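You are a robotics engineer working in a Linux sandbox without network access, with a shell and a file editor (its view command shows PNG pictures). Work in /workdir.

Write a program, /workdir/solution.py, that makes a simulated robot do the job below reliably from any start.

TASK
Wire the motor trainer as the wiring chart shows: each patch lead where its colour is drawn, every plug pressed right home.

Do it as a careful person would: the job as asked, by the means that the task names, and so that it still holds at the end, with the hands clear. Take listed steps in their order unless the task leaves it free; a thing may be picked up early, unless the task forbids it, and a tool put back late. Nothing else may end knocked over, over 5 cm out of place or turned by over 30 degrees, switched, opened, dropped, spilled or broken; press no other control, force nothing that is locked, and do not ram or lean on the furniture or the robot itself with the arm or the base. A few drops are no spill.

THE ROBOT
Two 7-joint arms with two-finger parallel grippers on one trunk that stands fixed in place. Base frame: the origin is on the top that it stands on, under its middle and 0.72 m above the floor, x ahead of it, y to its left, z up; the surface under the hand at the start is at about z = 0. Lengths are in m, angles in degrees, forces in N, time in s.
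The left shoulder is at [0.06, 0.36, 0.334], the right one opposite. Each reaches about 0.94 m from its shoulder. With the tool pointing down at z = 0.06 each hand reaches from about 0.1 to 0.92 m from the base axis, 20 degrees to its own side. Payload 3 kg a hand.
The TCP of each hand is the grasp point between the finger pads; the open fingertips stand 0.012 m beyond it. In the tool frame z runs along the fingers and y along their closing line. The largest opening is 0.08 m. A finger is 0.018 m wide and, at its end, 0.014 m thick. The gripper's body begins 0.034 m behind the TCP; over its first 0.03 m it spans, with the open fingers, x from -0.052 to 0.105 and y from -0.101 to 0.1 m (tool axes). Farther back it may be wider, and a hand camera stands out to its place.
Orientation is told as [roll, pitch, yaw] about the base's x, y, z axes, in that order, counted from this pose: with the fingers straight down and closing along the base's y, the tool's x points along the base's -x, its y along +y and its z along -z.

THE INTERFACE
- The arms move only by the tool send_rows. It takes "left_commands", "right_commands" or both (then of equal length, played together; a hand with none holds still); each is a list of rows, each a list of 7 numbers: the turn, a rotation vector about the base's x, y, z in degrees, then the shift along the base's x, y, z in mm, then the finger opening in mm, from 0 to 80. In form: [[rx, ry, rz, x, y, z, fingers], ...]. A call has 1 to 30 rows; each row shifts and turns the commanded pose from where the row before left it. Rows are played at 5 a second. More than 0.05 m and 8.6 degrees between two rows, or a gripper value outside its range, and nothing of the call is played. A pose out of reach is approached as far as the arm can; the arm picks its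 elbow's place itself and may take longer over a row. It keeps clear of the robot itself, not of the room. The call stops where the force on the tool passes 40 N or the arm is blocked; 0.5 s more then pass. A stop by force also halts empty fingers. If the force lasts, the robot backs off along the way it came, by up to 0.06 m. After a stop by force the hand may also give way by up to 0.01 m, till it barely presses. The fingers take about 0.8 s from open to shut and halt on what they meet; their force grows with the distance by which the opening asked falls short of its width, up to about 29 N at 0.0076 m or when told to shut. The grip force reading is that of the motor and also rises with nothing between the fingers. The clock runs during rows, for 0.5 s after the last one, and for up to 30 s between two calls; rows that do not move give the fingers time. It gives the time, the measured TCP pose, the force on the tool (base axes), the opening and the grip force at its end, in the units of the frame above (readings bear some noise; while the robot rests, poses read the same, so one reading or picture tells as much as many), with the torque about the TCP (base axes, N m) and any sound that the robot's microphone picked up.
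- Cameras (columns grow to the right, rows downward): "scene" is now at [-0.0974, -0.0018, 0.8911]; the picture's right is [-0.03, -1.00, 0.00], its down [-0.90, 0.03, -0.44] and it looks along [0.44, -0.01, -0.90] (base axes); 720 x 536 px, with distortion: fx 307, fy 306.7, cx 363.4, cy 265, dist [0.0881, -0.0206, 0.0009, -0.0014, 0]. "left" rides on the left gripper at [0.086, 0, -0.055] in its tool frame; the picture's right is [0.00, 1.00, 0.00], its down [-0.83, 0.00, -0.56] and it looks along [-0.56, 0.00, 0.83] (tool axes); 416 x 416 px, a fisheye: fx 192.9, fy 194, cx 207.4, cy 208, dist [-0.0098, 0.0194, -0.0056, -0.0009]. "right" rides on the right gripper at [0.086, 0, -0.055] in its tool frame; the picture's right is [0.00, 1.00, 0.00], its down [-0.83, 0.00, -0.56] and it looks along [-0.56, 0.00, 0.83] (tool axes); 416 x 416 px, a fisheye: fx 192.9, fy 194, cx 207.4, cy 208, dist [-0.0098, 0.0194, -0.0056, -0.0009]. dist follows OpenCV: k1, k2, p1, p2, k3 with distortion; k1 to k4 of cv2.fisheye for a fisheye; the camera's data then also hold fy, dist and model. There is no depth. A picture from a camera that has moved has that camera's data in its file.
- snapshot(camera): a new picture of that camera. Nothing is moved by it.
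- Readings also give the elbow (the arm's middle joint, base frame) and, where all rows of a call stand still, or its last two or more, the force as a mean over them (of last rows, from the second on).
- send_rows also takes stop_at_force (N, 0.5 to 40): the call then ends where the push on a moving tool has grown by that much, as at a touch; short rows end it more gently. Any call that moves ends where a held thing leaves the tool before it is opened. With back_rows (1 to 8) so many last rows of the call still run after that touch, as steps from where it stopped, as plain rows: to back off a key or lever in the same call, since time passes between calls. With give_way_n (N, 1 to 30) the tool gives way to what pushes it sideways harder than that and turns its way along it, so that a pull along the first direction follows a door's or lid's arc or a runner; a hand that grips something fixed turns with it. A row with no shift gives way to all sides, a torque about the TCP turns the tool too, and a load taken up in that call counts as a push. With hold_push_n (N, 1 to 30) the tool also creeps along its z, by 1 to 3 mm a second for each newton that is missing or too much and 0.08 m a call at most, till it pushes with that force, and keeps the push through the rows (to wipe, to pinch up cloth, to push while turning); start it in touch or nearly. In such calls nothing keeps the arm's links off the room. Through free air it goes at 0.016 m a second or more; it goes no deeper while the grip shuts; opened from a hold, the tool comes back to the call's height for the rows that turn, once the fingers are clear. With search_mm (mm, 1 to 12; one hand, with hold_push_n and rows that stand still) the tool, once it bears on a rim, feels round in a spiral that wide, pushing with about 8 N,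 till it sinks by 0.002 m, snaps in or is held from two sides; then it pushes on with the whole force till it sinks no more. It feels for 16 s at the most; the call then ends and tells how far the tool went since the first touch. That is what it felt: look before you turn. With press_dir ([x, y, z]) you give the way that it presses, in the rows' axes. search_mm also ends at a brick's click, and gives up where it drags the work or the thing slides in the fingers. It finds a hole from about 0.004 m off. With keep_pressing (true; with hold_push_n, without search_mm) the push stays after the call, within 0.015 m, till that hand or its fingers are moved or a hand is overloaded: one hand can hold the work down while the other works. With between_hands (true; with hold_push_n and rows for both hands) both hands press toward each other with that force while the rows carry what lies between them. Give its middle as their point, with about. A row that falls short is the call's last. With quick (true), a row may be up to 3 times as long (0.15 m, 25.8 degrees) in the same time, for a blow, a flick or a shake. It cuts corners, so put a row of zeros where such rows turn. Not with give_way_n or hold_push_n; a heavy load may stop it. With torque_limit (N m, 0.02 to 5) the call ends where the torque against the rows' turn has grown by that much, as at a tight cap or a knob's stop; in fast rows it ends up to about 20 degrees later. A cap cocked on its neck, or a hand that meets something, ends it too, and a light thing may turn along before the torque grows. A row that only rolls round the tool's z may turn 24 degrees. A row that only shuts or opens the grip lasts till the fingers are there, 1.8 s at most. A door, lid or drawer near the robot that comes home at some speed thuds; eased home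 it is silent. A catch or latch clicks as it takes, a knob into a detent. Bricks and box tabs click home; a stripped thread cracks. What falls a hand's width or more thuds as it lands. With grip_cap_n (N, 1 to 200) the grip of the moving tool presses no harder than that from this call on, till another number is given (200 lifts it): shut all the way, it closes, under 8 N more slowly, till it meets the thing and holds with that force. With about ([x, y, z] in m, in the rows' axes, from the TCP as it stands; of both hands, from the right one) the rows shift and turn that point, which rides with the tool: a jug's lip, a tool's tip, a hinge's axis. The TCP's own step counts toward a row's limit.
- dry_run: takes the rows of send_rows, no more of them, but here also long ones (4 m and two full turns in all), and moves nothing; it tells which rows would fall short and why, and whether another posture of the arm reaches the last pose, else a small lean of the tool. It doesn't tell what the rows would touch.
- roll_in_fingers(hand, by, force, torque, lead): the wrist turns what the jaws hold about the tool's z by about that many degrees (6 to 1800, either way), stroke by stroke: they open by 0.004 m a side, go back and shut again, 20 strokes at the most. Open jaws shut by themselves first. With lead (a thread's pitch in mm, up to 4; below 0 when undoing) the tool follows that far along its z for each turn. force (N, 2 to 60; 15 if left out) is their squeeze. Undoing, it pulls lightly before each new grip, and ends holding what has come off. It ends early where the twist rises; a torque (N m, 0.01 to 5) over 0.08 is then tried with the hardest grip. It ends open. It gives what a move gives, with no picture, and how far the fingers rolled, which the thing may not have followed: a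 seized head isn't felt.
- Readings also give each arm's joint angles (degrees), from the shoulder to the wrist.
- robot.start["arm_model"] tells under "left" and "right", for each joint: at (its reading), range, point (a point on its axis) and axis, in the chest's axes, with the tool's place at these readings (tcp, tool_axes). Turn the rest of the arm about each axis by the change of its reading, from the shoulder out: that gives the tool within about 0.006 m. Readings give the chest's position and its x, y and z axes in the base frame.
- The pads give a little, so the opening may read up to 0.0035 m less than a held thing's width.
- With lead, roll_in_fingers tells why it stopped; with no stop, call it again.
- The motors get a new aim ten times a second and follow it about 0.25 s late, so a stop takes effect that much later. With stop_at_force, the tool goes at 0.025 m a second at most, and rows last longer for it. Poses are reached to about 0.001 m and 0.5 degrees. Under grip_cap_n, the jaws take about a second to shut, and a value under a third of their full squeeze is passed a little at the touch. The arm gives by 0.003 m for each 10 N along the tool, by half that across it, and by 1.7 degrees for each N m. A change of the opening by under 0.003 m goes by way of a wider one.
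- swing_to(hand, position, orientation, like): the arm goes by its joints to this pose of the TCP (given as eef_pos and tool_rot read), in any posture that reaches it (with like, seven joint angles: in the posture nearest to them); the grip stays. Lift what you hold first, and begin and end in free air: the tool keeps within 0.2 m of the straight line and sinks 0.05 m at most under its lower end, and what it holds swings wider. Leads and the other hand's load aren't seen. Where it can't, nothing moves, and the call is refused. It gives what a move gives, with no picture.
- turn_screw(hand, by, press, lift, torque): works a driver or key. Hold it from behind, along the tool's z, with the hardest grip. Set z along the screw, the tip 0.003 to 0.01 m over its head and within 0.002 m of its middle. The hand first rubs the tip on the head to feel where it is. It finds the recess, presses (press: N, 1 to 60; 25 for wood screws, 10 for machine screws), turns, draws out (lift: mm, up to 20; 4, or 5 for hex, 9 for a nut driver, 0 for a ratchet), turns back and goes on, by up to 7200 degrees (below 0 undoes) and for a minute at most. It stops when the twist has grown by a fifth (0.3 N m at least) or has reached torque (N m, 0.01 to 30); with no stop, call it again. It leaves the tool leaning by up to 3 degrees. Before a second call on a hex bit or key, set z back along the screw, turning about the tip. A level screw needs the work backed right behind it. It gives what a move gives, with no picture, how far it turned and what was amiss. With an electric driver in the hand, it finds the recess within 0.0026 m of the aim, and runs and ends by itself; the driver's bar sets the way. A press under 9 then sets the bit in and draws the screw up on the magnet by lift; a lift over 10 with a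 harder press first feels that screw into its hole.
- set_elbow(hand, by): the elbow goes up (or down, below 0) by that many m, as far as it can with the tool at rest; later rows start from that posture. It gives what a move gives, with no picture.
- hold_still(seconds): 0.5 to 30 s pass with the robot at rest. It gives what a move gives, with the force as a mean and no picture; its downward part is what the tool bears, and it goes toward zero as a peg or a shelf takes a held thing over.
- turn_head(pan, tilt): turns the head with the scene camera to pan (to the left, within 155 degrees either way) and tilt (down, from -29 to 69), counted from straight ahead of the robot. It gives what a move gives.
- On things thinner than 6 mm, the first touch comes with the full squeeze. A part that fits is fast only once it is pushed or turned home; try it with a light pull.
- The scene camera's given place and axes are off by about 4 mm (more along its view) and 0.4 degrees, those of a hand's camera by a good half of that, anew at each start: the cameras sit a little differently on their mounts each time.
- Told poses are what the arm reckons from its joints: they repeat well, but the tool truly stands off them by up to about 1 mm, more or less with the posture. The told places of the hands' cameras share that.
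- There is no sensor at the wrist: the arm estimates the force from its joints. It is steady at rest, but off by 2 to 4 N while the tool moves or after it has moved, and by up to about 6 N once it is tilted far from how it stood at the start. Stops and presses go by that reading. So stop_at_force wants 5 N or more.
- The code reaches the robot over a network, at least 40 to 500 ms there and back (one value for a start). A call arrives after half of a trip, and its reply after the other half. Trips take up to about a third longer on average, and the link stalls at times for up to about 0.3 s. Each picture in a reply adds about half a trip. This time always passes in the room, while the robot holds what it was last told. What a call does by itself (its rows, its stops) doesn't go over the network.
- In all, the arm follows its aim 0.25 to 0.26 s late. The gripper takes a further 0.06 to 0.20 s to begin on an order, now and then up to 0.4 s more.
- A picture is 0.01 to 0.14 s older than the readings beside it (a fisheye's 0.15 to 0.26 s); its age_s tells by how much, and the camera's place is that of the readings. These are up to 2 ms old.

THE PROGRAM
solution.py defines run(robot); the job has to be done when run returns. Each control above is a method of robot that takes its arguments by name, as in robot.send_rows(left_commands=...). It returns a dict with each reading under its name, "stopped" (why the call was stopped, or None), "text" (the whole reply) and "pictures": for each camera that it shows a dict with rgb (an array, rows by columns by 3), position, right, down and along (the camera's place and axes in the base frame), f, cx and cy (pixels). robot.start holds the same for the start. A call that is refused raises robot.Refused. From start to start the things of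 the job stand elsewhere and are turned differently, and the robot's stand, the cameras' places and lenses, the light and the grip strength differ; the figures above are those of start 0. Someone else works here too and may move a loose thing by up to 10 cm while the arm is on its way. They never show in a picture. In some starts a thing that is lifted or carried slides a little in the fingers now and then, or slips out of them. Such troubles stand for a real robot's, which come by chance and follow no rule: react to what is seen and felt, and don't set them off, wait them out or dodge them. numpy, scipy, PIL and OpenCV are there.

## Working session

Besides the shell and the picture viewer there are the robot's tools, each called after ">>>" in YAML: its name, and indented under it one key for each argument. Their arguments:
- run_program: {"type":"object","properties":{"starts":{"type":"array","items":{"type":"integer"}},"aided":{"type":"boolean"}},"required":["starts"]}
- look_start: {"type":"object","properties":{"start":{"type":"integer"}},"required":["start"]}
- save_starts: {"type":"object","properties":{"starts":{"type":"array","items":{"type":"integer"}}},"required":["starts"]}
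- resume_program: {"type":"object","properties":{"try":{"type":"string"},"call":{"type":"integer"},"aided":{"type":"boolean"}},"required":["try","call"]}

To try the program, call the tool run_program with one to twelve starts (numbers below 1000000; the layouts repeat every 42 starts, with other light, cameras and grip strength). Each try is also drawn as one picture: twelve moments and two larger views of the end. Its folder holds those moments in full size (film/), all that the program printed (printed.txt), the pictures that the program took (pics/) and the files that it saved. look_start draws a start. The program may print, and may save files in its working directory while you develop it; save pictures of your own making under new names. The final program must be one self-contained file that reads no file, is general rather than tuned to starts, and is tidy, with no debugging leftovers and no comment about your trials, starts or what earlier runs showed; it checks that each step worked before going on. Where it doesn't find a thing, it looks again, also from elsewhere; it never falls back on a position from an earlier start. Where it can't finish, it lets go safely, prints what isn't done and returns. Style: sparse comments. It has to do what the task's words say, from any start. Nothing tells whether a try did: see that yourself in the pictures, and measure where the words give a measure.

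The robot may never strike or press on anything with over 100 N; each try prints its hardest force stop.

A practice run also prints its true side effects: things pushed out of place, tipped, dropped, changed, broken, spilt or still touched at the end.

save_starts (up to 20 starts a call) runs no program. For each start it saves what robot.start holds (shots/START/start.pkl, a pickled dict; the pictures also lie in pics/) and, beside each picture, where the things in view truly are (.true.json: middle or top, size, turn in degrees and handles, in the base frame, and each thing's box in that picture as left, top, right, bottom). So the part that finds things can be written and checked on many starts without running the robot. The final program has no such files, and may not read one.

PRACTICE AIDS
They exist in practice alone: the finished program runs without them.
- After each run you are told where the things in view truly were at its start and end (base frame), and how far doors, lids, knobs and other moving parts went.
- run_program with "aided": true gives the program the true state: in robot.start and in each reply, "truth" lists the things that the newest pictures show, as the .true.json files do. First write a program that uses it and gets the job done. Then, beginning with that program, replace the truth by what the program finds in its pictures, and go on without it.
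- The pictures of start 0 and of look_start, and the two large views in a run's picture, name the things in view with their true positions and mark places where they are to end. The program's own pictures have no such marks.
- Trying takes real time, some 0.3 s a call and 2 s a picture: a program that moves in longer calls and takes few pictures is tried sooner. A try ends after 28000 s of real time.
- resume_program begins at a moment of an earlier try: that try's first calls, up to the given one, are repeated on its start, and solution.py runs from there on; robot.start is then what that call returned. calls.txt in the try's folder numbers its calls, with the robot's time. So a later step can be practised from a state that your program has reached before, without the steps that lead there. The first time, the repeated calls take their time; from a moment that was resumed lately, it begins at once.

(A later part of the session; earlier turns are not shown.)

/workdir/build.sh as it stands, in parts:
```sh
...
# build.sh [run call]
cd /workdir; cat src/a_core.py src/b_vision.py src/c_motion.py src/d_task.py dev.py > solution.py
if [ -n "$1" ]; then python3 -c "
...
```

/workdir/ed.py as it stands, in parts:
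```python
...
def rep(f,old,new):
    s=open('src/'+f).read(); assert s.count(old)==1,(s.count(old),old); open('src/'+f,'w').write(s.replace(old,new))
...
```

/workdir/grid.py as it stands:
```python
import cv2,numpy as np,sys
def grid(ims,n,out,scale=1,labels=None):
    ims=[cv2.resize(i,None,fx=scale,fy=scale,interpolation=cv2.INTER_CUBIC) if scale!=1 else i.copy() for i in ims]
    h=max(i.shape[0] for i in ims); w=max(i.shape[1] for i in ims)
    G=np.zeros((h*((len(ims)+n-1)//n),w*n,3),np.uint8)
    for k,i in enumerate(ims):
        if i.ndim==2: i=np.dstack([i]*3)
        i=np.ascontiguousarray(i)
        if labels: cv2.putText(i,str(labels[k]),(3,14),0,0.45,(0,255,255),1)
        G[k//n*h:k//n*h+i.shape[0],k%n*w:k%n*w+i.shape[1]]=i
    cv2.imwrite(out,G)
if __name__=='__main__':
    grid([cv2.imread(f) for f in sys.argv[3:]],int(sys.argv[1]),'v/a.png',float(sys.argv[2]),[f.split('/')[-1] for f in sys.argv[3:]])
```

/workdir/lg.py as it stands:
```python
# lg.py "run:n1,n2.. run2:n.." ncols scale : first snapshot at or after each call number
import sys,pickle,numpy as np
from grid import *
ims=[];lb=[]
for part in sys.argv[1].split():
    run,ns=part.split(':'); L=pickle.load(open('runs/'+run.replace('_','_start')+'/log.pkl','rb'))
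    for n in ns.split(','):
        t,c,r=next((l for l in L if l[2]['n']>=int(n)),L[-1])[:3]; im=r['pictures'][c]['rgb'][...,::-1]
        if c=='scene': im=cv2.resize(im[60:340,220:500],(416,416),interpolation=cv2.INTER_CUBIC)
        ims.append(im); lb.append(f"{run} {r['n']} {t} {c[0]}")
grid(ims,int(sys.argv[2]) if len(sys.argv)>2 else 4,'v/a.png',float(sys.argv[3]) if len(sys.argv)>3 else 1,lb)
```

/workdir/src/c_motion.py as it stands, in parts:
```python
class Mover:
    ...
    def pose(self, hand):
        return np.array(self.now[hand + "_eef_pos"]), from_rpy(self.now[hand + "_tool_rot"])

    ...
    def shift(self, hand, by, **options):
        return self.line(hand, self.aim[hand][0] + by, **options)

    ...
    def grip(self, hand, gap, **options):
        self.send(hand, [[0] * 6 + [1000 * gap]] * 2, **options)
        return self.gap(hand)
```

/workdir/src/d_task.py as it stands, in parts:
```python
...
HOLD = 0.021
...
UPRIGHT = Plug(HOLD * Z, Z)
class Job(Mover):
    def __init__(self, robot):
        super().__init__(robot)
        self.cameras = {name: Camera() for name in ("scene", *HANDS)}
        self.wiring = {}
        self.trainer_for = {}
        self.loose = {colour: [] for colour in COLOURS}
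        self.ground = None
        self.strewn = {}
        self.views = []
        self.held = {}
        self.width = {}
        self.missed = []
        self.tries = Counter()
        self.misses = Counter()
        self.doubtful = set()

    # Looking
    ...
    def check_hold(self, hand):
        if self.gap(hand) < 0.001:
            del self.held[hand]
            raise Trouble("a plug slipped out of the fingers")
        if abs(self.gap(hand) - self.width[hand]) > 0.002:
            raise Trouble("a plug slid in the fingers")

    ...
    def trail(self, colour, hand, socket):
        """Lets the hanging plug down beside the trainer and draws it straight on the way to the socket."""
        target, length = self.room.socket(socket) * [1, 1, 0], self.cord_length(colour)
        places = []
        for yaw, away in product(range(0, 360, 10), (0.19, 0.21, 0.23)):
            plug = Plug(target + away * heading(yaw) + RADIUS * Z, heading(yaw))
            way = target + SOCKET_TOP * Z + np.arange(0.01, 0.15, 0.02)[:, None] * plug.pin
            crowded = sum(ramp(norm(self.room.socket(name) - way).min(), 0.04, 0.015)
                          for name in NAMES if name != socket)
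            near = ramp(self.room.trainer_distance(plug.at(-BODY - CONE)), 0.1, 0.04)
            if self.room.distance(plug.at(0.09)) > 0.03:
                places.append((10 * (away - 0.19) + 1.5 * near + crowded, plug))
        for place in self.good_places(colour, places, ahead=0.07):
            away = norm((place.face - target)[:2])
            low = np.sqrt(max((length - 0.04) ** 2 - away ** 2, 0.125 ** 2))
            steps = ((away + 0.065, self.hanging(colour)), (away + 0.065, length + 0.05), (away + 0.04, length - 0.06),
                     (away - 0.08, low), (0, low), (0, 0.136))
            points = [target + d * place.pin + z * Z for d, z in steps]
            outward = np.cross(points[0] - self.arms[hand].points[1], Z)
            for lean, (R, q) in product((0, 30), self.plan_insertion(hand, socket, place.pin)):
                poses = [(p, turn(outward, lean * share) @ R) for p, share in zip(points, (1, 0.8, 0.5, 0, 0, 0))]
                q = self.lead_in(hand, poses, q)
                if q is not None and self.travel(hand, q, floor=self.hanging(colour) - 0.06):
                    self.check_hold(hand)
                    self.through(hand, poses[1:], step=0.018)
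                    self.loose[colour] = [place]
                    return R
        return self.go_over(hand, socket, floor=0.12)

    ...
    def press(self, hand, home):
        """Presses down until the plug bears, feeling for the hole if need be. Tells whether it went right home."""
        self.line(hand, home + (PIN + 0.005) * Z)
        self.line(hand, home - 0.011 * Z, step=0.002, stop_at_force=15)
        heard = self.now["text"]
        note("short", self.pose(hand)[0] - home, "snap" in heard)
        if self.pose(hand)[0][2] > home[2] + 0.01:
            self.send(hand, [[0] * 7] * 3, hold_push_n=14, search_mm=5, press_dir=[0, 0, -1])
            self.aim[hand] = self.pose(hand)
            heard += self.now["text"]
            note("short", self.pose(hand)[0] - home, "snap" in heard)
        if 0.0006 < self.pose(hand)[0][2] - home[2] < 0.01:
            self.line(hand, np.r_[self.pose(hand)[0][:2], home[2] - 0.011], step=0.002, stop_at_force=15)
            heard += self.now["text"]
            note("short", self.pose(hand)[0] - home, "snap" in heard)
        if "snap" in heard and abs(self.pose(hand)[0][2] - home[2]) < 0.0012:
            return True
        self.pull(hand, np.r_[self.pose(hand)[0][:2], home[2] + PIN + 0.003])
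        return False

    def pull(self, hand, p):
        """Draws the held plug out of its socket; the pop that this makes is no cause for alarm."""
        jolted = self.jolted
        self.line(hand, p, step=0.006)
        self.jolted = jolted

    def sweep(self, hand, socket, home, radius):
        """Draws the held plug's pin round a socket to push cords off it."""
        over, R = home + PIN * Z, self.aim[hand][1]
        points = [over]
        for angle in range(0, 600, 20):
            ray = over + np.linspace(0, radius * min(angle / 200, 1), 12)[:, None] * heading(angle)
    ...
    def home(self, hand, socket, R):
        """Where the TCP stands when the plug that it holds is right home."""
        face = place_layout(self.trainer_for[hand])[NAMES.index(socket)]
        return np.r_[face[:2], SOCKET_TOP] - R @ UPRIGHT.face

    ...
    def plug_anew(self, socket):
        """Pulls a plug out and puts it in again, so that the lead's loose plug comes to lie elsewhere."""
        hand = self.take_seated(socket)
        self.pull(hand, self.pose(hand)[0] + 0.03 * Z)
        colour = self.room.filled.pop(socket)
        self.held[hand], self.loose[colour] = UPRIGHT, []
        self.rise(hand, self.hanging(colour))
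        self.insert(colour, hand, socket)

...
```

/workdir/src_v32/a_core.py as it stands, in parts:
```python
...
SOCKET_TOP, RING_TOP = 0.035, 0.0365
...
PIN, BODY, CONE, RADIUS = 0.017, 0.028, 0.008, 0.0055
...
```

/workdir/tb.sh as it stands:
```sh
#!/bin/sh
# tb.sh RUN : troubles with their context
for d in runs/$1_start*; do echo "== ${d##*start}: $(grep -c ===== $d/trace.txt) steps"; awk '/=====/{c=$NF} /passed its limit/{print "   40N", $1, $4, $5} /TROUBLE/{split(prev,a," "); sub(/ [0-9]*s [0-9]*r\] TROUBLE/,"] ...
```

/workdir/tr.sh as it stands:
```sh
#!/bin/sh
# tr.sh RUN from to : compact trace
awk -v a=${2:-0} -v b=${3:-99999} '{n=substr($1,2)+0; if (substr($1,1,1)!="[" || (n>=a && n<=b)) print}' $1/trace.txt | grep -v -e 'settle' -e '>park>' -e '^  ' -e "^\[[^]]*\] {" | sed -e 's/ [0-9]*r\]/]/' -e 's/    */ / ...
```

View /workdir/v/a.png

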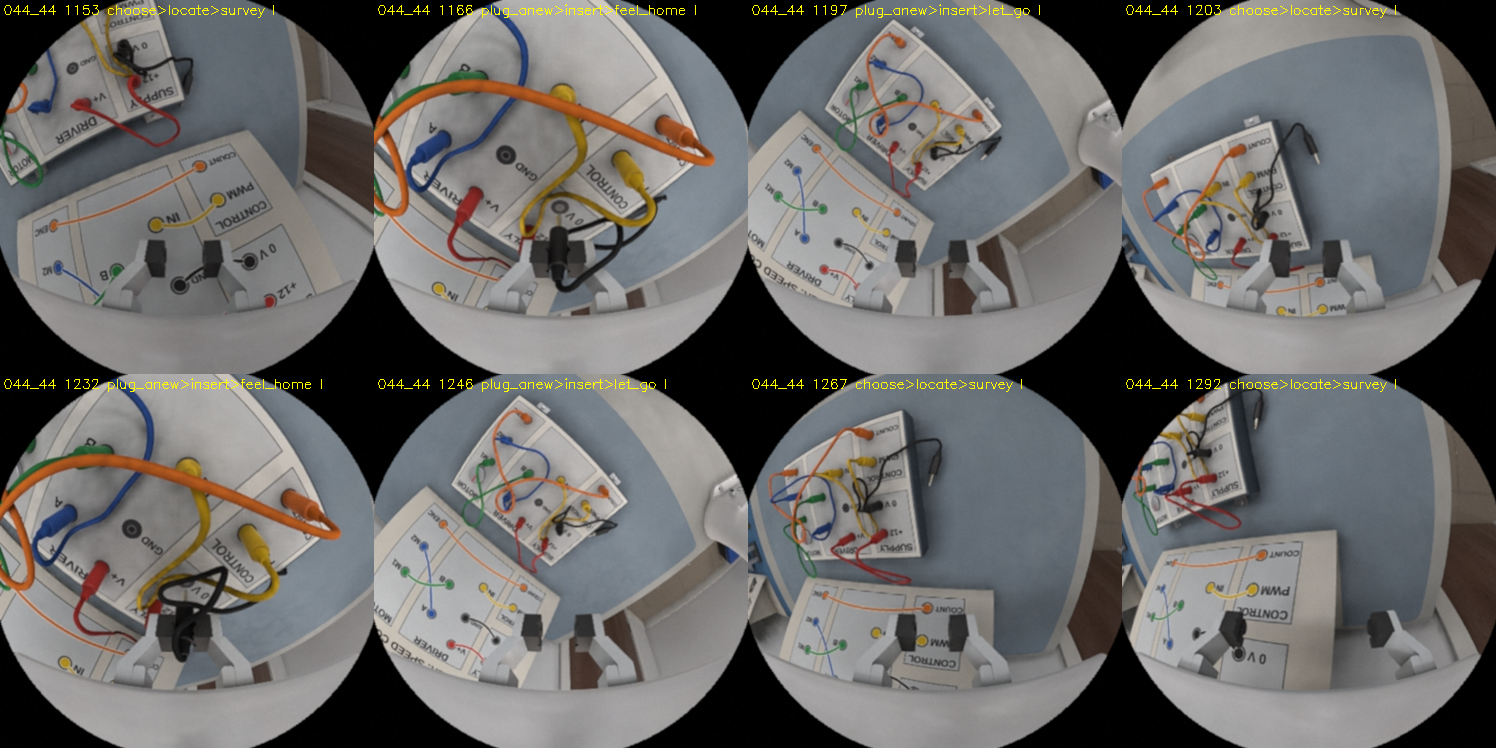

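```bash
cd /workdir && python3 - <<'EOF'
from ed import *
rep('d_task.py','''        self.misses = Counter()
''','''        self.misses = Counter()
        self.relaid = Counter()
''')
rep('d_task.py','''                places.append((10 * (away - 0.19) + 1.5 * near + crowded, plug))
''','''                variety = self.rng.uniform(0, 0.6) * min(self.relaid[colour], 3)
                places.append((10 * (away - 0.19) + 1.5 * near + crowded + variety, plug))
''')
rep('d_task.py','''        self.held[hand], self.loose[colour] = UPRIGHT, []
''','''        self.held[hand], self.loose[colour] = UPRIGHT, []
        self.relaid[colour] += 1
''')
rep('d_task.py','''            return True
        self.pull(hand, np.r_[self.pose(hand)[0][:2], home[2] + PIN + 0.003])
        return False
''','''            return True
        deep = SOCKET_TOP + HOLD - home[2]
        if deep > 0.001 and 0 < self.pose(hand)[0][2] - home[2] < 0.007:
            self.grip_higher(hand, deep + 0.002)
        self.pull(hand, np.r_[self.pose(hand)[0][:2], max(home[2], SOCKET_TOP + HOLD + 0.002) + PIN + 0.003])
        return False

    def grip_higher(self, hand, by):
        """Takes a plug that stands in its socket nearer to its rear end, so that the fingertips clear the cords."""
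        self.aim[hand] = self.pose(hand)
        self.grip(hand, 0.016)
        self.shift(hand, by * Z)
        self.grip(hand, 0)
        self.check_hold(hand)
''')
EOF
./build.sh
```

```text
(no output)
```

>>> run_program:
  starts: [118,42,46,47,51,52,54,55,58,64]

```text
start 118: the program ran to its end; ended at 1659 s after 947 calls; force stops 0; side effects: none; picture: runs/045_start118/film.png
truly, at the start (base frame, m): red patch lead middle [0.482, 0.192, 0.003]; red banana plug middle [0.407, 0.219, 0.006], turned -98.0 degrees; red banana plug middle [0.403, 0.19, 0.006], turned -98.0 degrees; black patch lead middle [0.273, 0.24, 0.003]; black banana plug middle [0.181, 0.256, 0.006], turned -90.0 degrees; black banana plug middle [0.18, 0.226, 0.006], turned -90.0 degrees; yellow patch lead middle [0.482, 0.347, 0.003]; yellow banana plug middle [0.395, 0.381, 0.006], turned -102.0 degrees; yellow banana plug middle [0.388, 0.352, 0.006], turned -102.0 degrees; blue patch lead middle [0.254, -0.105, 0.003]; blue banana plug middle [0.221, -0.017, 0.006], turned -129.0 degrees; blue banana plug middle [0.202, -0.041, 0.006], turned -129.0 degrees; green patch lead middle [0.286, -0.272, 0.003]; green banana plug middle [0.21, -0.217, 0.006], turned -116.0 degrees; green banana plug middle [0.197, -0.244, 0.006], turned -116.0 degrees; orange patch lead middle [0.398, -0.26, 0.003]
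truly, at the end (base frame, m): red patch lead middle [0.409, 0.065, 0.062]; red banana plug middle [0.425, 0.042, 0.045], turned 88.0 degrees; red banana plug middle [0.425, 0.098, 0.045], turned 106.0 degrees; black patch lead middle [0.381, 0.113, 0.068]; black banana plug middle [0.381, 0.042, 0.045], turned -77.0 degrees; black banana plug middle [0.387, 0.098, 0.045], turned -1.0 degrees; yellow patch lead middle [0.368, 0.083, 0.066]; yellow banana plug middle [0.329, 0.098, 0.045], turned -76.0 degrees; yellow banana plug middle [0.329, 0.042, 0.045], turned 45.0 degrees; blue patch lead middle [0.391, -0.053, 0.073]; blue banana plug middle [0.337, -0.064, 0.045], turned 0.0 degrees; blue banana plug middle [0.403, -0.002, 0.045], turned 147.0 degrees; green patch lead middle [0.352, -0.068, 0.062]; green banana plug middle [0.381, -0.064, 0.045], turned 180.0 degrees; green banana plug middle [0.355, -0.002, 0.045], turned -75.0 degrees; orange patch lead middle [0.336, 0.0, 0.063]

start 42: the program ran to its end; ended at 2250 s after 1190 calls; force stops 0; side effects: none; picture: runs/045_start42/film.png
truly, at the start (base frame, m): red patch lead middle [0.308, 0.2, 0.004]; red banana plug middle [0.213, 0.205, 0.006], turned -77.0 degrees; red banana plug middle [0.22, 0.176, 0.006], turned -77.0 degrees; black patch lead middle [0.439, 0.252, 0.003]; black banana plug middle [0.346, 0.259, 0.006], turned -85.0 degrees; black banana plug middle [0.348, 0.229, 0.006], turned -85.0 degrees; yellow patch lead middle [0.28, 0.226, 0.003]; yellow banana plug middle [0.211, 0.289, 0.006], turned -124.0 degrees; yellow banana plug middle [0.195, 0.265, 0.006], turned -124.0 degrees; blue patch lead middle [0.292, -0.125, 0.003]; blue banana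 plug middle [0.205, -0.088, 0.006], turned -87.0 degrees; blue banana plug middle [0.207, -0.118, 0.006], turned -87.0 degrees; green patch lead middle [0.464, -0.223, 0.003]; green banana plug middle [0.376, -0.189, 0.006], turned -102.0 degrees; green banana plug middle [0.37, -0.218, 0.006], turned -102.0 degrees; orange patch lead middle [0.39, -0.275, 0.002]
truly, at the end (base frame, m): red patch lead middle [0.409, 0.109, 0.062]; red banana plug middle [0.425, 0.042, 0.045], turned -89.0 degrees; red banana plug middle [0.425, 0.098, 0.045], turned 15.0 degrees; black patch lead middle [0.371, 0.058, 0.067]; black banana plug middle [0.387, 0.098, 0.045], turned 90.0 degrees; black banana plug middle [0.381, 0.042, 0.048], turned -165.0 degrees; yellow patch lead middle [0.345, 0.045, 0.057]; yellow banana plug middle [0.329, 0.042, 0.045], turned 150.0 degrees; yellow banana plug middle [0.329, 0.098, 0.045], turned -3.0 degrees; blue patch lead middle [0.373, -0.077, 0.08]; blue banana plug middle [0.403, -0.002, 0.045], turned 139.0 degrees; blue banana plug middle [0.337, -0.064, 0.045], turned 178.0 degrees; green patch lead middle [0.337, -0.055, 0.084]; green banana plug middle [0.381, -0.064, 0.045], turned 109.0 degrees; green banana plug middle [0.355, -0.002, 0.045], turned 51.0 degrees; orange patch lead middle [0.333, -0.005, 0.075]
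the fingers met something over socket M1

start 46: the program ran to its end; ended at 1174 s after 677 calls; force stops 0; side effects: none; picture: runs/045_start46/film.png
truly, at the start (base frame, m): red patch lead middle [0.307, 0.208, 0.003]; red banana plug middle [0.213, 0.202, 0.006], turned -77.0 degrees; red banana plug middle [0.22, 0.173, 0.006], turned -77.0 degrees; black patch lead middle [0.465, 0.241, 0.003]; black banana plug middle [0.411, 0.27, 0.006], turned -119.0 degrees; black banana plug middle [0.396, 0.244, 0.006], turned -119.0 degrees; yellow patch lead middle [0.368, 0.399, 0.003]; yellow banana plug middle [0.276, 0.385, 0.006], turned -72.0 degrees; yellow banana plug middle [0.285, 0.356, 0.006], turned -72.0 degrees; blue patch lead middle [0.368, -0.162, 0.003]; blue banana plug middle [0.279, -0.137, 0.006], turned -96.0 degrees; blue banana plug middle [0.275, -0.167, 0.006], turned -96.0 degrees; green patch lead middle [0.451, -0.237, 0.003]; green banana plug middle [0.369, -0.192, 0.006], turned -109.0 degrees; green banana plug middle [0.359, -0.22, 0.006], turned -109.0 degrees; orange patch lead middle [0.27, -0.158, 0.004]
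truly, at the end (base frame, m): red patch lead middle [0.399, 0.102, 0.063]; red banana plug middle [0.425, 0.042, 0.045], turned -89.0 degrees; red banana plug middle [0.425, 0.098, 0.045], turned 15.0 degrees; black patch lead middle [0.374, 0.114, 0.085]; black banana plug middle [0.387, 0.098, 0.045], turned -74.0 degrees; black banana plug middle [0.381, 0.042, 0.045], turned 118.0 degrees; yellow patch lead middle [0.342, 0.115, 0.089]; yellow banana plug middle [0.329, 0.042, 0.045], turned -88.0 degrees; yellow banana plug middle [0.329, 0.098, 0.045], turned 0.0 degrees; blue patch lead middle [0.364, -0.041, 0.096]; blue banana plug middle [0.403, -0.002, 0.045], turned -135.0 degrees; blue banana plug middle [0.337, -0.064, 0.045], turned -180.0 degrees; green patch lead middle [0.414, -0.033, 0.079]; green banana plug middle [0.381, -0.064, 0.045], turned -74.0 degrees; green banana plug middle [0.355, -0.002, 0.045], turned -60.0 degrees; orange patch lead middle [0.271, -0.019, 0.045]

start 47: the program ran to its end; ended at 1454 s after 725 calls; force stops 0; side effects: none; picture: runs/045_start47/film.png
truly, at the start (base frame, m): red patch lead middle [0.251, 0.159, 0.003]; red banana plug middle [0.166, 0.12, 0.006], turned -58.0 degrees; red banana plug middle [0.182, 0.095, 0.006], turned -58.0 degrees; black patch lead middle [0.275, 0.174, 0.005]; black banana plug middle [0.193, 0.212, 0.006], turned -115.0 degrees; black banana plug middle [0.181, 0.185, 0.006], turned -115.0 degrees; yellow patch lead middle [0.468, 0.377, 0.003]; yellow banana plug middle [0.374, 0.38, 0.006], turned -83.0 degrees; yellow banana plug middle [0.378, 0.35, 0.006], turned -83.0 degrees; blue patch lead middle [0.36, -0.142, 0.003]; blue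 banana plug middle [0.267, -0.139, 0.006], turned -82.0 degrees; blue banana plug middle [0.271, -0.169, 0.006], turned -82.0 degrees; green patch lead middle [0.352, -0.197, 0.005]; green banana plug middle [0.261, -0.202, 0.006], turned -75.0 degrees; green banana plug middle [0.265, -0.236, 0.006], turned -75.0 degrees; orange patch lead middle [0.35, -0.23, 0.002]
truly, at the end (base frame, m): red patch lead middle [0.4, 0.1, 0.067]; red banana plug middle [0.425, 0.042, 0.045], turned -121.0 degrees; red banana plug middle [0.425, 0.098, 0.045], turned -3.0 degrees; black patch lead middle [0.366, 0.105, 0.063]; black banana plug middle [0.381, 0.042, 0.045], turned -103.0 degrees; black banana plug middle [0.387, 0.098, 0.045], turned -14.0 degrees; yellow patch lead middle [0.334, 0.111, 0.064]; yellow banana plug middle [0.329, 0.042, 0.045], turned -46.0 degrees; yellow banana plug middle [0.329, 0.098, 0.045], turned -65.0 degrees; blue patch lead middle [0.392, -0.069, 0.064]; blue banana plug middle [0.337, -0.064, 0.045], turned -180.0 degrees; blue banana plug middle [0.403, -0.002, 0.045], turned -134.0 degrees; green patch lead middle [0.382, -0.068, 0.092]; green banana plug middle [0.355, -0.002, 0.045], turned -147.0 degrees; green banana plug middle [0.381, -0.064, 0.045], turned -165.0 degrees; orange patch lead middle [0.267, -0.016, 0.048]

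start 51: the program ran to its end; ended at 1240 s after 727 calls; force stops 0; side effects: none; picture: runs/045_start51/film.png
truly, at the start (base frame, m): red patch lead middle [0.232, 0.17, 0.005]; red banana plug middle [0.174, 0.15, 0.006], turned -113.0 degrees; red banana plug middle [0.162, 0.123, 0.006], turned -113.0 degrees; black patch lead middle [0.224, 0.196, 0.003]; black banana plug middle [0.152, 0.256, 0.006], turned -121.0 degrees; black banana plug middle [0.137, 0.23, 0.006], turned -121.0 degrees; yellow patch lead middle [0.389, 0.391, 0.003]; yellow banana plug middle [0.305, 0.35, 0.006], turned -55.0 degrees; yellow banana plug middle [0.322, 0.326, 0.006], turned -55.0 degrees; blue patch lead middle [0.234, -0.123, 0.005]; blue banana plug middle [0.156, -0.092, 0.006], turned -57.0 degrees; blue banana plug middle [0.172, -0.117, 0.006], turned -57.0 degrees; green patch lead middle [0.231, -0.161, 0.003]; green banana plug middle [0.138, -0.181, 0.006], turned -59.0 degrees; green banana plug middle [0.154, -0.207, 0.006], turned -59.0 degrees; orange patch lead middle [0.36, -0.341, 0.002]
truly, at the end (base frame, m): red patch lead middle [0.381, 0.059, 0.061]; red banana plug middle [0.375, 0.098, 0.045], turned -15.0 degrees; red banana plug middle [0.375, 0.042, 0.045], turned -17.0 degrees; black patch lead middle [0.328, 0.113, 0.071]; black banana plug middle [0.331, 0.042, 0.045], turned -89.0 degrees; black banana plug middle [0.337, 0.098, 0.046], turned 0.0 degrees; yellow patch lead middle [0.299, 0.098, 0.06]; yellow banana plug middle [0.279, 0.042, 0.045], turned 3.0 degrees; yellow banana plug middle [0.279, 0.098, 0.045], turned -15.0 degrees; blue patch lead middle [0.353, -0.067, 0.074]; blue banana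 plug middle [0.287, -0.064, 0.045], turned -114.0 degrees; blue banana plug middle [0.353, -0.002, 0.045], turned -89.0 degrees; green patch lead middle [0.298, -0.058, 0.101]; green banana plug middle [0.331, -0.064, 0.045], turned -153.0 degrees; green banana plug middle [0.305, -0.002, 0.045], turned -88.0 degrees; orange patch lead middle [0.261, 0.036, 0.074]

start 52: the program ran to its end; ended at 1621 s after 861 calls; force stops 0; side effects: none; picture: runs/045_start52/film.png
truly, at the start (base frame, m): red patch lead middle [0.274, 0.161, 0.003]; red banana plug middle [0.213, 0.14, 0.006], turned -107.0 degrees; red banana plug middle [0.204, 0.112, 0.006], turned -107.0 degrees; black patch lead middle [0.322, 0.242, 0.003]; black banana plug middle [0.229, 0.248, 0.006], turned -85.0 degrees; black banana plug middle [0.232, 0.218, 0.006], turned -85.0 degrees; yellow patch lead middle [0.385, 0.367, 0.003]; yellow banana plug middle [0.293, 0.353, 0.006], turned -73.0 degrees; yellow banana plug middle [0.302, 0.325, 0.006], turned -73.0 degrees; blue patch lead middle [0.267, -0.122, 0.003]; blue banana plug middle [0.184, -0.078, 0.006], turned -100.0 degrees; blue banana plug middle [0.179, -0.108, 0.006], turned -100.0 degrees; green patch lead middle [0.485, -0.186, 0.003]; green banana plug middle [0.392, -0.204, 0.006], turned -65.0 degrees; green banana plug middle [0.405, -0.231, 0.006], turned -65.0 degrees; orange patch lead middle [0.321, -0.319, 0.002]
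truly, at the end (base frame, m): red patch lead middle [0.413, 0.031, 0.057]; red banana plug middle [0.425, 0.042, 0.045], turned 103.0 degrees; red banana plug middle [0.425, 0.098, 0.045], turned 1.0 degrees; black patch lead middle [0.371, 0.11, 0.064]; black banana plug middle [0.381, 0.042, 0.045], turned -91.0 degrees; black banana plug middle [0.387, 0.098, 0.045], turned 0.0 degrees; yellow patch lead middle [0.345, 0.047, 0.074]; yellow banana plug middle [0.329, 0.042, 0.045], turned 169.0 degrees; yellow banana plug middle [0.329, 0.098, 0.045], turned 0.0 degrees; blue patch lead middle [0.386, -0.066, 0.07]; blue banana plug middle [0.403, -0.002, 0.045], turned 136.0 degrees; blue banana plug middle [0.337, -0.064, 0.045], turned -164.0 degrees; green patch lead middle [0.412, -0.023, 0.084]; green banana plug middle [0.381, -0.064, 0.045], turned -74.0 degrees; green banana plug middle [0.355, -0.002, 0.045], turned -60.0 degrees; orange patch lead middle [0.257, -0.009, 0.058]

start 54: the program ran to its end; ended at 1587 s after 870 calls; force stops 0; side effects: none; picture: runs/045_start54/film.png
truly, at the start (base frame, m): red patch lead middle [0.263, 0.13, 0.027]; red banana plug middle [0.184, 0.097, 0.006], turned -63.0 degrees; red banana plug middle [0.198, 0.071, 0.006], turned -63.0 degrees; black patch lead middle [0.369, 0.266, 0.003]; black banana plug middle [0.276, 0.257, 0.006], turned -75.0 degrees; black banana plug middle [0.283, 0.228, 0.006], turned -75.0 degrees; yellow patch lead middle [0.442, 0.324, 0.003]; yellow banana plug middle [0.348, 0.329, 0.006], turned -84.0 degrees; yellow banana plug middle [0.351, 0.299, 0.006], turned -84.0 degrees; blue patch lead middle [0.241, -0.076, 0.003]; blue banana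 plug middle [0.185, -0.011, 0.006], turned -95.0 degrees; blue banana plug middle [0.182, -0.041, 0.006], turned -95.0 degrees; green patch lead middle [0.252, -0.194, 0.003]; green banana plug middle [0.179, -0.135, 0.006], turned -119.0 degrees; green banana plug middle [0.165, -0.161, 0.006], turned -119.0 degrees; orange patch lead middle [0.318, -0.294, 0.002]
truly, at the end (base frame, m): red patch lead middle [0.415, 0.04, 0.063]; red banana plug middle [0.425, 0.098, 0.045], turned 18.0 degrees; red banana plug middle [0.425, 0.042, 0.046], turned 18.0 degrees; black patch lead middle [0.354, 0.099, 0.064]; black banana plug middle [0.381, 0.042, 0.045], turned 57.0 degrees; black banana plug middle [0.387, 0.098, 0.045], turned 1.0 degrees; yellow patch lead middle [0.351, 0.111, 0.087]; yellow banana plug middle [0.329, 0.098, 0.045], turned -65.0 degrees; yellow banana plug middle [0.329, 0.042, 0.045], turned 0.0 degrees; blue patch lead middle [0.375, -0.002, 0.067]; blue banana plug middle [0.337, -0.064, 0.045], turned -165.0 degrees; blue banana plug middle [0.403, -0.002, 0.045], turned 19.0 degrees; green patch lead middle [0.376, -0.076, 0.083]; green banana plug middle [0.381, -0.064, 0.045], turned -180.0 degrees; green banana plug middle [0.355, -0.002, 0.045], turned -58.0 degrees; orange patch lead middle [0.347, 0.011, 0.091]

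start 55: the program ran to its end; ended at 1396 s after 677 calls; force stops 0; side effects: none; picture: runs/045_start55/film.png
truly, at the start (base frame, m): red patch lead middle [0.473, 0.193, 0.003]; red banana plug middle [0.384, 0.204, 0.006], turned -87.0 degrees; red banana plug middle [0.385, 0.174, 0.006], turned -87.0 degrees; black patch lead middle [0.242, 0.155, 0.003]; black banana plug middle [0.152, 0.147, 0.006], turned -86.0 degrees; black banana plug middle [0.155, 0.117, 0.006], turned -86.0 degrees; yellow patch lead middle [0.319, 0.254, 0.003]; yellow banana plug middle [0.226, 0.243, 0.006], turned -74.0 degrees; yellow banana plug middle [0.234, 0.215, 0.006], turned -74.0 degrees; blue patch lead middle [0.311, -0.124, 0.003]; blue banana plug middle [0.217, -0.131, 0.006], turned -56.0 degrees; blue banana plug middle [0.234, -0.156, 0.006], turned -56.0 degrees; green patch lead middle [0.462, -0.244, 0.003]; green banana plug middle [0.378, -0.202, 0.006], turned -107.0 degrees; green banana plug middle [0.369, -0.231, 0.006], turned -107.0 degrees; orange patch lead middle [0.483, -0.323, 0.002]
truly, at the end (base frame, m): red patch lead middle [0.449, 0.102, 0.081]; red banana plug middle [0.425, 0.098, 0.045], turned -45.0 degrees; red banana plug middle [0.425, 0.042, 0.045], turned 29.0 degrees; black patch lead middle [0.355, 0.104, 0.077]; black banana plug middle [0.381, 0.042, 0.045], turned -76.0 degrees; black banana plug middle [0.387, 0.098, 0.045], turned -14.0 degrees; yellow patch lead middle [0.352, 0.111, 0.07]; yellow banana plug middle [0.329, 0.042, 0.045], turned -90.0 degrees; yellow banana plug middle [0.329, 0.098, 0.045], turned 0.0 degrees; blue patch lead middle [0.397, -0.058, 0.062]; blue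 banana plug middle [0.337, -0.064, 0.045], turned -152.0 degrees; blue banana plug middle [0.403, -0.002, 0.045], turned -17.0 degrees; green patch lead middle [0.413, -0.03, 0.083]; green banana plug middle [0.381, -0.064, 0.045], turned -74.0 degrees; green banana plug middle [0.355, -0.002, 0.045], turned -60.0 degrees; orange patch lead middle [0.338, -0.002, 0.09]

start 58: the program ran to its end; ended at 1850 s after 1019 calls; force stops 0; side effects: none; picture: runs/045_start58/film.png
truly, at the start (base frame, m): red patch lead middle [0.377, 0.243, 0.003]; red banana plug middle [0.283, 0.251, 0.006], turned -85.0 degrees; red banana plug middle [0.286, 0.221, 0.006], turned -85.0 degrees; black patch lead middle [0.243, 0.262, 0.003]; black banana plug middle [0.154, 0.261, 0.006], turned -92.0 degrees; black banana plug middle [0.153, 0.231, 0.006], turned -92.0 degrees; yellow patch lead middle [0.309, 0.352, 0.003]; yellow banana plug middle [0.216, 0.358, 0.006], turned -85.0 degrees; yellow banana plug middle [0.218, 0.329, 0.006], turned -85.0 degrees; blue patch lead middle [0.24, -0.012, 0.007]; blue banana plug middle [0.173, 0.017, 0.006], turned -58.0 degrees; blue banana plug middle [0.189, -0.009, 0.006], turned -58.0 degrees; green patch lead middle [0.306, -0.076, 0.003]; green banana plug middle [0.211, -0.079, 0.006], turned -67.0 degrees; green banana plug middle [0.223, -0.106, 0.006], turned -67.0 degrees; orange patch lead middle [0.284, -0.22, 0.002]
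truly, at the end (base frame, m): red patch lead middle [0.416, 0.095, 0.061]; red banana plug middle [0.425, 0.092, 0.045], turned -15.0 degrees; black patch lead middle [0.356, 0.146, 0.065]; black banana plug middle [0.381, 0.092, 0.045], turned -103.0 degrees; black banana plug middle [0.387, 0.148, 0.045], turned 16.0 degrees; yellow patch lead middle [0.327, 0.165, 0.075]; yellow banana plug middle [0.329, 0.092, 0.045], turned -65.0 degrees; yellow banana plug middle [0.329, 0.148, 0.045], turned 0.0 degrees; blue patch lead middle [0.343, 0.016, 0.063]; blue banana plug middle [0.337, -0.014, 0.045], turned -162.0 degrees; green patch lead middle [0.335, 0.005, 0.1]; green banana plug middle [0.381, -0.014, 0.045], turned -163.0 degrees; green banana plug middle [0.355, 0.048, 0.045], turned -73.0 degrees; orange patch lead middle [0.317, 0.087, 0.105]; orange banana plug middle [0.293, -0.014, 0.045], turned -148.0 degrees; orange banana plug middle [0.291, 0.148, 0.045], turned -144.0 degrees
the blue plug was missed
the blue plug was missed
no free way for the left arm

start 64: the program ran to its end; ended at 1270 s after 711 calls; force stops 0; side effects: none; picture: runs/045_start64/film.png
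truly, at the start (base frame, m): red patch lead middle [0.276, 0.164, 0.003]; red banana plug middle [0.187, 0.184, 0.006], turned -102.0 degrees; red banana plug middle [0.181, 0.155, 0.006], turned -102.0 degrees; black patch lead middle [0.276, 0.239, 0.003]; black banana plug middle [0.183, 0.251, 0.006], turned -88.0 degrees; black banana plug middle [0.184, 0.221, 0.006], turned -88.0 degrees; yellow patch lead middle [0.331, 0.318, 0.003]; yellow banana plug middle [0.241, 0.293, 0.006], turned -65.0 degrees; yellow banana plug middle [0.253, 0.266, 0.006], turned -65.0 degrees; blue patch lead middle [0.267, -0.12, 0.005]; blue banana plug middle [0.203, -0.05, 0.006], turned -113.0 degrees; blue banana plug middle [0.192, -0.077, 0.006], turned -113.0 degrees; green patch lead middle [0.272, -0.148, 0.003]; green banana plug middle [0.18, -0.165, 0.006], turned -70.0 degrees; green banana plug middle [0.19, -0.193, 0.006], turned -70.0 degrees; orange patch lead middle [0.506, -0.362, 0.002]
truly, at the end (base frame, m): red patch lead middle [0.39, 0.096, 0.067]; red banana plug middle [0.425, 0.042, 0.045], turned -31.0 degrees; red banana plug middle [0.425, 0.098, 0.045], turned 13.0 degrees; black patch lead middle [0.367, 0.112, 0.086]; black banana plug middle [0.381, 0.042, 0.045], turned -85.0 degrees; black banana plug middle [0.387, 0.098, 0.045], turned 0.0 degrees; yellow patch lead middle [0.318, 0.11, 0.065]; yellow banana plug middle [0.329, 0.042, 0.045], turned -82.0 degrees; yellow banana plug middle [0.329, 0.098, 0.045], turned 0.0 degrees; blue patch lead middle [0.39, -0.065, 0.058]; blue banana plug middle [0.337, -0.064, 0.045], turned -162.0 degrees; blue banana plug middle [0.403, -0.002, 0.045], turned 95.0 degrees; green patch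 lead middle [0.409, -0.05, 0.087]; green banana plug middle [0.355, -0.002, 0.045], turned -151.0 degrees; green banana plug middle [0.381, -0.064, 0.045], turned -150.0 degrees; orange patch lead middle [0.343, 0.003, 0.09]
```

```bash
cd /workdir; cp -r src src_v33; sh tb.sh 045 30; sh tr.sh runs/045_start42 0 1200 150 | grep -e ===== -e felt -e short -e TROUBLE -e pop -e 'press_again>line' -e GND | sed -e 's/ the force on.*//' | tail -100
```

```text
== 118: 20 steps
== 42: 17 steps
black [1124] the fingers met something over socket M1 < press_again>take_seated>line
== 46: 12 steps
== 47: 12 steps
== 51: 14 steps
== 52: 15 steps
== 54: 13 steps
== 55: 13 steps
== 58: 20 steps
blue [349] the blue plug was missed < pick>grip
blue [374] the blue plug was missed < pick>grip
green [601] no free way for the right arm < snap
green [608] no free way for the left arm < snap
green [608] no free way for the left arm < way
green [608] no free way for the left arm < way
green [608] no free way for the left arm < way
green [608] no free way for the left arm < way
green [608] no free way for the left arm < way
green [608] no free way for the left arm < way
black [609] no free way for the left arm < aim_at>go_above>grip
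yellow [673] no free way for the left arm < choose>locate>survey>park>swing>travel><genexpr>
yellow [673] no free way for the left arm < way
== 64: 13 steps
[48 79s] ===== blue
[82 147s] felt [-0.0011 -0.0012]
[84 152s] short [0. 0.0004 0.0002] True
[96 172s] ===== blue
[130 238s] felt [0.0011 0.0012]
[132 242s] short [-0.0007 -0.001 0.0001] True
[157 286s] ===== red
[192 352s] felt [0.0015 0.0014]
[194 357s] short [-0.0004 -0.001 0.0001] True
[209 382s] ===== red
[243 442s] felt [-0.0002 -0.0001]
[245 447s] short [0.0003 0.0008 0. ] True
[257 467s] ===== green
[291 531s] felt [0.0025 0.0024]
[293 534s] short [-0.0001 -0.001 0.0149] False
[294 539s] short [-0.0012 -0.0007  0.0001] True
[313 573s] ===== green
[347 633s] felt [0.0018 0.0019]
[349 638s] short [-0. -0.0011  0.0002] True
[361 659s] ===== black
[401 730s] felt [0. 0.]
[403 735s] short [ 0.0007  0.0003 -0.0001] True
[422 777s] ===== black
[422 777s] cost 1.2069710218686454 GND
[459 842s] felt [0.0037 0.0036]
[461 847s] short [0.0007 0.001  0. ] True
[473 868s] ===== yellow
[499 915s] ===== yellow
[533 979s] felt [0.0008 0.0008]
[535 983s] short [ 0. -0.0007  0.0001] True
[551 1009s] ===== yellow
[587 1074s] felt [-0.0005 -0.0003]
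[589 1079s] short [ 0.0003 -0.0002  0.0033] False
[590 1080s] short [ 0.0004 -0.0003  0.0032] False
[599 1093s] felt [-0.0005 -0.0005]
[604 1106s] short [ 0.0003 -0.0007  0.003 ] False
[605 1108s] short [ 0.0005 -0.0002  0.0017] True
[606 1109s] insert>press>pull>line r [0.3293, 0.0416, 0.078] [0, 0, 90] F [0.1, 1.4, 0.7] gap 0.0115 heard: pop 
[614 1120s] felt [-0.0005 -0.0006]
[619 1138s] short [ 0.0004 -0.0001  0.003 ] False
[620 1140s] short [0.0005 0.0001 0.0028] False
[631 1159s] felt [-0.0005 -0.0002]
[633 1163s] short [0.0004 0.0007 0.0001] True
[645 1187s] ===== orange
[682 1267s] felt [-0.0013 -0.0013]
[684 1272s] short [-0.0007  0.0008  0.0001] True
[696 1294s] ===== orange
[730 1355s] felt [0.0008 0.0009]
[732 1359s] short [-0.0003 -0.0006  0.0002] True
[747 1386s] GND black -0.17 8 2.49
[778 1429s] ===== green
[786 1447s] plug_anew>pull>line r [0.3822, -0.0634, 0.0903] [0, 0, 150] F [-0.7, 1.3, 0.1] gap 0.0109 heard: pop 
[787 1450s] plug_anew>rise>line r [0.3826, -0.0638, 0.4411] [0, 0, 150] F [-0.5, 1.4, -0.5] gap 0.0109 heard: pop 
[798 1474s] felt [0.0043 0.0043]
[800 1478s] short [0. 0.0003 0.0001] True
[815 1503s] GND black -0.2 0 2.24
[821 1510s] ===== green
[856 1570s] felt [0.0021 0.0019]
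[858 1574s] short [-0.0003 -0.0014  0.0004] True
[902 1654s] ===== black
[912 1675s] plug_anew>pull>line l [0.3885, 0.0991, 0.0884] [0, 0, -120] F [-0.2, 1.0, -1.1] gap 0.0106 heard: pop 
[913 1678s] plug_anew>rise>line l [0.3884, 0.0996, 0.4403] [0, 0, -120] F [1.0, 0.9, -0.5] gap 0.0106 heard: pop 
[924 1702s] felt [0.0025 0.0027]
[926 1705s] short [0.0006 0. 0.0156] False
[927 1709s] short [-0.0008 -0.0018  0. ] True
[942 1735s] GND black -0.37 0 2.15
[948 1743s] ===== black
[948 1743s] cost 0.943937867840245 GND
[982 1804s] felt [0.0013 0.0013]
[984 1808s] short [0.0004 0.0021 0.0017] True
[985 1810s] short [0.0003 0.0019 0.001 ] True
[997 1833s] press_again>line r [0.3368, -0.0639, 0.0578] [0, 0, 45] F [-0.1, -0.9, 1.0] gap 0.0106
[1017 1877s] press_again>line r [0.4029, -0.0016, 0.058] [0, 0, -135] F [0.5, 1.2, 1.0] gap 0.0109
[1032 1910s] press_again>line l [0.4253, 0.0986, 0.0579] [0, 0, -60] F [0.3, 1.1, 0.4] gap 0.0112
[1044 1936s] press_again>line l [0.4251, 0.0427, 0.0583] [0, 0, 120] F [0.9, 0.8, 0.5] gap 0.0112
[1056 1961s] press_again>line l [0.33, 0.0984, 0.059] [0, 0, -120] F [1.4, 1.0, 1.1] gap 0.0112
[1068 1986s] press_again>line l [0.33, 0.043, 0.059] [0, 0, 105] F [-0.8, 1.0, 1.5] gap 0.0112
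[1085 2021s] press_again>line r [0.2931, -0.0641, 0.0587] [0, 0, 90] F [-0.8, 0.8, 3.6] gap 0.0112
[1110 2077s] press_again>line l [0.2914, 0.0986, 0.0584] [0, 0, -60] F [0.1, -0.8, 0.1] gap 0.0106
[1124 2108s] TROUBLE the fingers met something over socket M1
[1136 2140s] press_again>line r [0.3561, -0.0009, 0.0592] [1, 0, -30] F [0.3, 0.6, 1.1] gap 0.0115
[1152 2173s] press_again>line l [0.3878, 0.0992, 0.0577] [0, 0, -120] F [0.5, 0.5, 0.4] gap 0.0112
[1167 2207s] press_again>line r [0.3809, -0.0634, 0.0579] [0, 0, 165] F [-0.7, 0.4, 2.4] gap 0.0112
[1182 2236s] GND black 0.37 2 2.32
```

```bash
cd /workdir && sh tr.sh runs/045_start42 962 992 190;  sh tr.sh runs/045_start42 1118 1190 190 | grep -v park | tail -62 | grep -e heard -e take_seated -e inspect -e ' [a-z]* [-0-9.]* [0-9] '; python3 lg.py "045_42:964,976,991,1176,1179,1182" 3 1.2
```

```text
[962 1768s] hand_over>swing>travel><genexpr> r [0.3416, 0.1027, 0.2158] [54, 23, -19] F [-0.7, 1.9, 0.8] gap 0.0256 
[964 1769s] snap 141 right hand_over
[964 1769s] in hand [0.0009 0.0004 0.0217] 0.5352455314768985
[964 1769s] roll 135
[965 1771s] hand_over>line r [0.3495, 0.1178, 0.2298] [23, 53, -64] F [-0.6, 1.8, 1.1] gap 0.0256 
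[966 1772s] hand_over>line r [0.3538, 0.1359, 0.2024] [23, 53, -63] F [-0.3, 1.3, 1.4] gap 0.0256 
[967 1774s] hand_over>line r [0.3585, 0.1524, 0.175] [23, 53, -63] F [-0.9, 0.1, 1.2] gap 0.0256 
[968 1776s] hand_over>grip r [0.3589, 0.1528, 0.1749] [24, 53, -63] F [-0.2, 0.9, 1.3] gap 0.0112 
[969 1777s] hand_over>grip l [0.362, 0.1833, 0.161] [-28, -33, -93] F [1.6, -1.1, 0.3] gap 0.0224 
[970 1780s] hand_over>ease>line l [0.3911, 0.2104, 0.2059] [-28, -33, -93] F [1.2, 0.4, 0.3] gap 0.0224 
[971 1782s] hand_over>travel><genexpr> l [0.4048, 0.2926, 0.2655] [-27, -27, -82] F [1.2, -0.8, 0.5] gap 0.0224 
[972 1786s] hand_over>travel><genexpr> l [0.2067, 0.8949, 0.4127] [-2, 4, 61] F [1.0, 0.4, -1.0] gap 0.0224 
[973 1790s] insert>draw_in>travel><genexpr> r [0.3954, 0.1782, 0.1363] [0, 0, 90] F [-0.2, 0.2, 0.1] gap 0.0112 
[974 1793s] insert>draw_in>line r [0.3816, 0.0415, 0.1359] [0, 0, 90] F [-0.1, 2.6, 1.5] gap 0.0112 
[975 1794s] insert>feel_home>line r [0.3814, 0.0418, 0.0846] [0, 0, 90] F [0.1, 1.6, 1.3] gap 0.0112 
[976 1794s] snap 142 right insert>feel_home
[977 1796s] insert>feel_home>line r [0.394, 0.0372, 0.0843] [0, 0, 90] F [-0.9, -0.2, 0.9] gap 0.0112 
[978 1798s] insert>feel_home>line r [0.3941, 0.0363, 0.0733] [0, 0, 90] F [-1.0, 1.1, 1.6] gap 0.0112 the force on the tool changed by as much as was asked; the
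[979 1799s] insert>feel_home>line r [0.394, 0.037, 0.0812] [0, 0, 90] F [-0.5, 0.5, 0.5] gap 0.0112 
[980 1800s] insert>feel_home>line r [0.3877, 0.054, 0.0845] [0, 0, 90] F [0.4, 0.4, 1.1] gap 0.0112 
[981 1803s] insert>feel_home>line r [0.3879, 0.0539, 0.0733] [0, 0, 90] F [1.0, 2.4, 2.0] gap 0.0112 the force on the tool changed by as much as was asked; the
[982 1804s] insert>feel_home>line r [0.3877, 0.054, 0.0806] [0, 0, 90] F [0.9, 1.2, 0.2] gap 0.0112 
[982 1804s] felt [0.0013 0.0013]
[983 1805s] insert>press>line r [0.3812, 0.0418, 0.0794] [0, 0, 90] F [0.7, 1.0, 0.5] gap 0.0112 
[984 1808s] insert>press>line r [0.3812, 0.0443, 0.059] [0, 0, 90] F [0.5, 3.8, 1.5] gap 0.0112 heard: snap the force on the tool changed by as much as was asked; the
[984 1808s] short [0.0004 0.0021 0.0017] True
[985 1810s] insert>press>line r [0.3811, 0.0441, 0.0583] [0, 0, 90] F [0.0, 3.1, 4.0] gap 0.0112 the force on the tool changed by as much as was asked; the 
[985 1810s] short [0.0003 0.0019 0.001 ] True
[986 1812s] insert>let_go>grip r [0.3811, 0.0421, 0.0575] [0, 0, 90] F [0.2, 0.4, 2.2] gap 0.0202 
[987 1813s] insert>let_go>ease>line r [0.3807, 0.0414, 0.0828] [0, 0, 90] F [-0.8, 1.4, 0.6] gap 0.0202 
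[988 1816s] insert>let_go>ease>line r [0.3806, 0.0118, 0.1175] [0, 0, 90] F [0.0, 1.5, -0.1] gap 0.0202 
[989 1823s] insert>let_go>rise>ease>line r [0.3808, 0.012, 0.2638] [0, 0, 90] F [-0.9, 0.8, -0.1] gap 0.0202 
[991 1824s] snap 143 right insert>let_go
[992 1825s] press_again>take_seated>grip r [0.3808, 0.0119, 0.2636] [0, 0, 90] F [-0.7, 1.0, -0.1] gap 0.0202 
[1130 2128s] press_again>take_seated>grip r [0.2079, -0.8944, 0.4129] [2, 4, -61] F [-0.4, 0.8, 0.9] gap 0.0198 
[1131 2131s] press_again>take_seated>go_over>travel><genexpr> r [0.4109, -0.3301, 0.4189] [0, -7, -38] F [-1.1, 0.0, -0.2] gap 0.0198 
[1132 2134s] press_again>take_seated>go_over>travel><genexpr> r [0.3546, -0.0011, 0.1357] [0, 0, -30] F [-0.4, 0.9, 1.7] gap 0.0198 
[1133 2135s] press_again>take_seated>line r [0.3552, -0.0021, 0.0962] [0, 0, -30] F [-0.1, 0.0, 2.5] gap 0.0202 
[1134 2137s] press_again>take_seated>line r [0.3552, -0.0014, 0.0591] [0, 0, -30] F [0.4, 2.1, 4.6] gap 0.0202 
[1135 2139s] press_again>take_seated>grip r [0.356, -0.0011, 0.0593] [0, 0, -30] F [1.1, 2.9, 3.8] gap 0.0115 
[1146 2162s] press_again>take_seated>grip l [0.2072, 0.8946, 0.4121] [-3, 4, 61] F [0.7, 2.0, 0.5] gap 0.0198 
[1147 2165s] press_again>take_seated>go_over>travel><genexpr> l [0.3892, 0.3313, 0.2715] [4, 1, -85] F [1.8, 1.9, 0.8] gap 0.0198 
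[1148 2167s] press_again>take_seated>go_over>travel><genexpr> l [0.3874, 0.0983, 0.1359] [0, 0, -120] F [1.0, 1.9, 0.9] gap 0.0198 
[1149 2168s] press_again>take_seated>line l [0.3876, 0.0987, 0.0956] [0, 0, -120] F [1.1, 0.5, 1.9] gap 0.0198 
[1150 2171s] press_again>take_seated>line l [0.3879, 0.0986, 0.0577] [0, 0, -120] F [1.0, 0.3, 0.8] gap 0.0198 
[1151 2172s] press_again>take_seated>grip l [0.3878, 0.0992, 0.0578] [0, 0, -120] F [0.5, 1.4, 0.1] gap 0.0112 
[1161 2194s] press_again>take_seated>grip r [0.208, -0.8941, 0.4121] [2, 4, -61] F [-0.9, -0.3, 0.2] gap 0.0256 
[1162 2198s] press_again>take_seated>go_over>travel><genexpr> r [0.3827, -0.2572, 0.3085] [-4, 4, 106] F [0.2, 1.7, 0.2] gap 0.0256 
[1163 2200s] press_again>take_seated>go_over>travel><genexpr> r [0.3819, -0.0632, 0.1359] [0, 0, 165] F [0.9, 0.4, 0.2] gap 0.0256 
[1164 2201s] press_again>take_seated>line r [0.381, -0.0635, 0.0964] [0, 0, 165] F [-0.3, -0.7, 0.8] gap 0.0256 
[1165 2204s] press_again>take_seated>line r [0.3812, -0.0632, 0.0584] [0, 0, 165] F [0.5, 0.2, 2.0] gap 0.0256 
[1166 2205s] press_again>take_seated>grip r [0.3808, -0.0635, 0.0579] [0, 0, 165] F [-0.1, 0.6, 1.6] gap 0.0112 
[1174 2226s] inspect>swing>travel><genexpr> r [0.3715, 0.0998, 0.1833] [-27, -6, -19] F [-0.3, 0.8, 0.2] gap 0.0202 
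[1176 2227s] snap 155 right inspect
[1177 2230s] inspect>swing>travel><genexpr> r [0.3342, 0.0102, 0.1955] [4, -5, -5] F [-0.5, 0.3, 0.1] gap 0.0202 
[1179 2231s] snap 156 right inspect
[1180 2235s] inspect>swing>travel><genexpr> r [0.3927, -0.0259, 0.2075] [18, -10, 30] F [-0.9, 0.2, 0.4] gap 0.0202 
[1182 2236s] snap 157 right inspect
[1182 2236s] V+ red 0.61 2 1.98
[1182 2236s] +12 red 0.62 2 2.1
[1182 2236s] COUNT orange 0.54 2 1.48
[1182 2236s] ENC orange 0.58 2 1.81
[1182 2236s] IN yellow 0.56 2 2.41
[1182 2236s] PWM yellow 0.31 1 1.4
[1182 2236s] M1 green 0.47 2 1.53
[1182 2236s] B green 0.33 1 2.41
[1182 2236s] A blue 0.51 1 2.15
[1182 2236s] M2 blue 0.41 1 1.63
[1182 2236s] 0 V black 0.39 0 2.22
[1182 2236s] GND black 0.37 2 2.32
```

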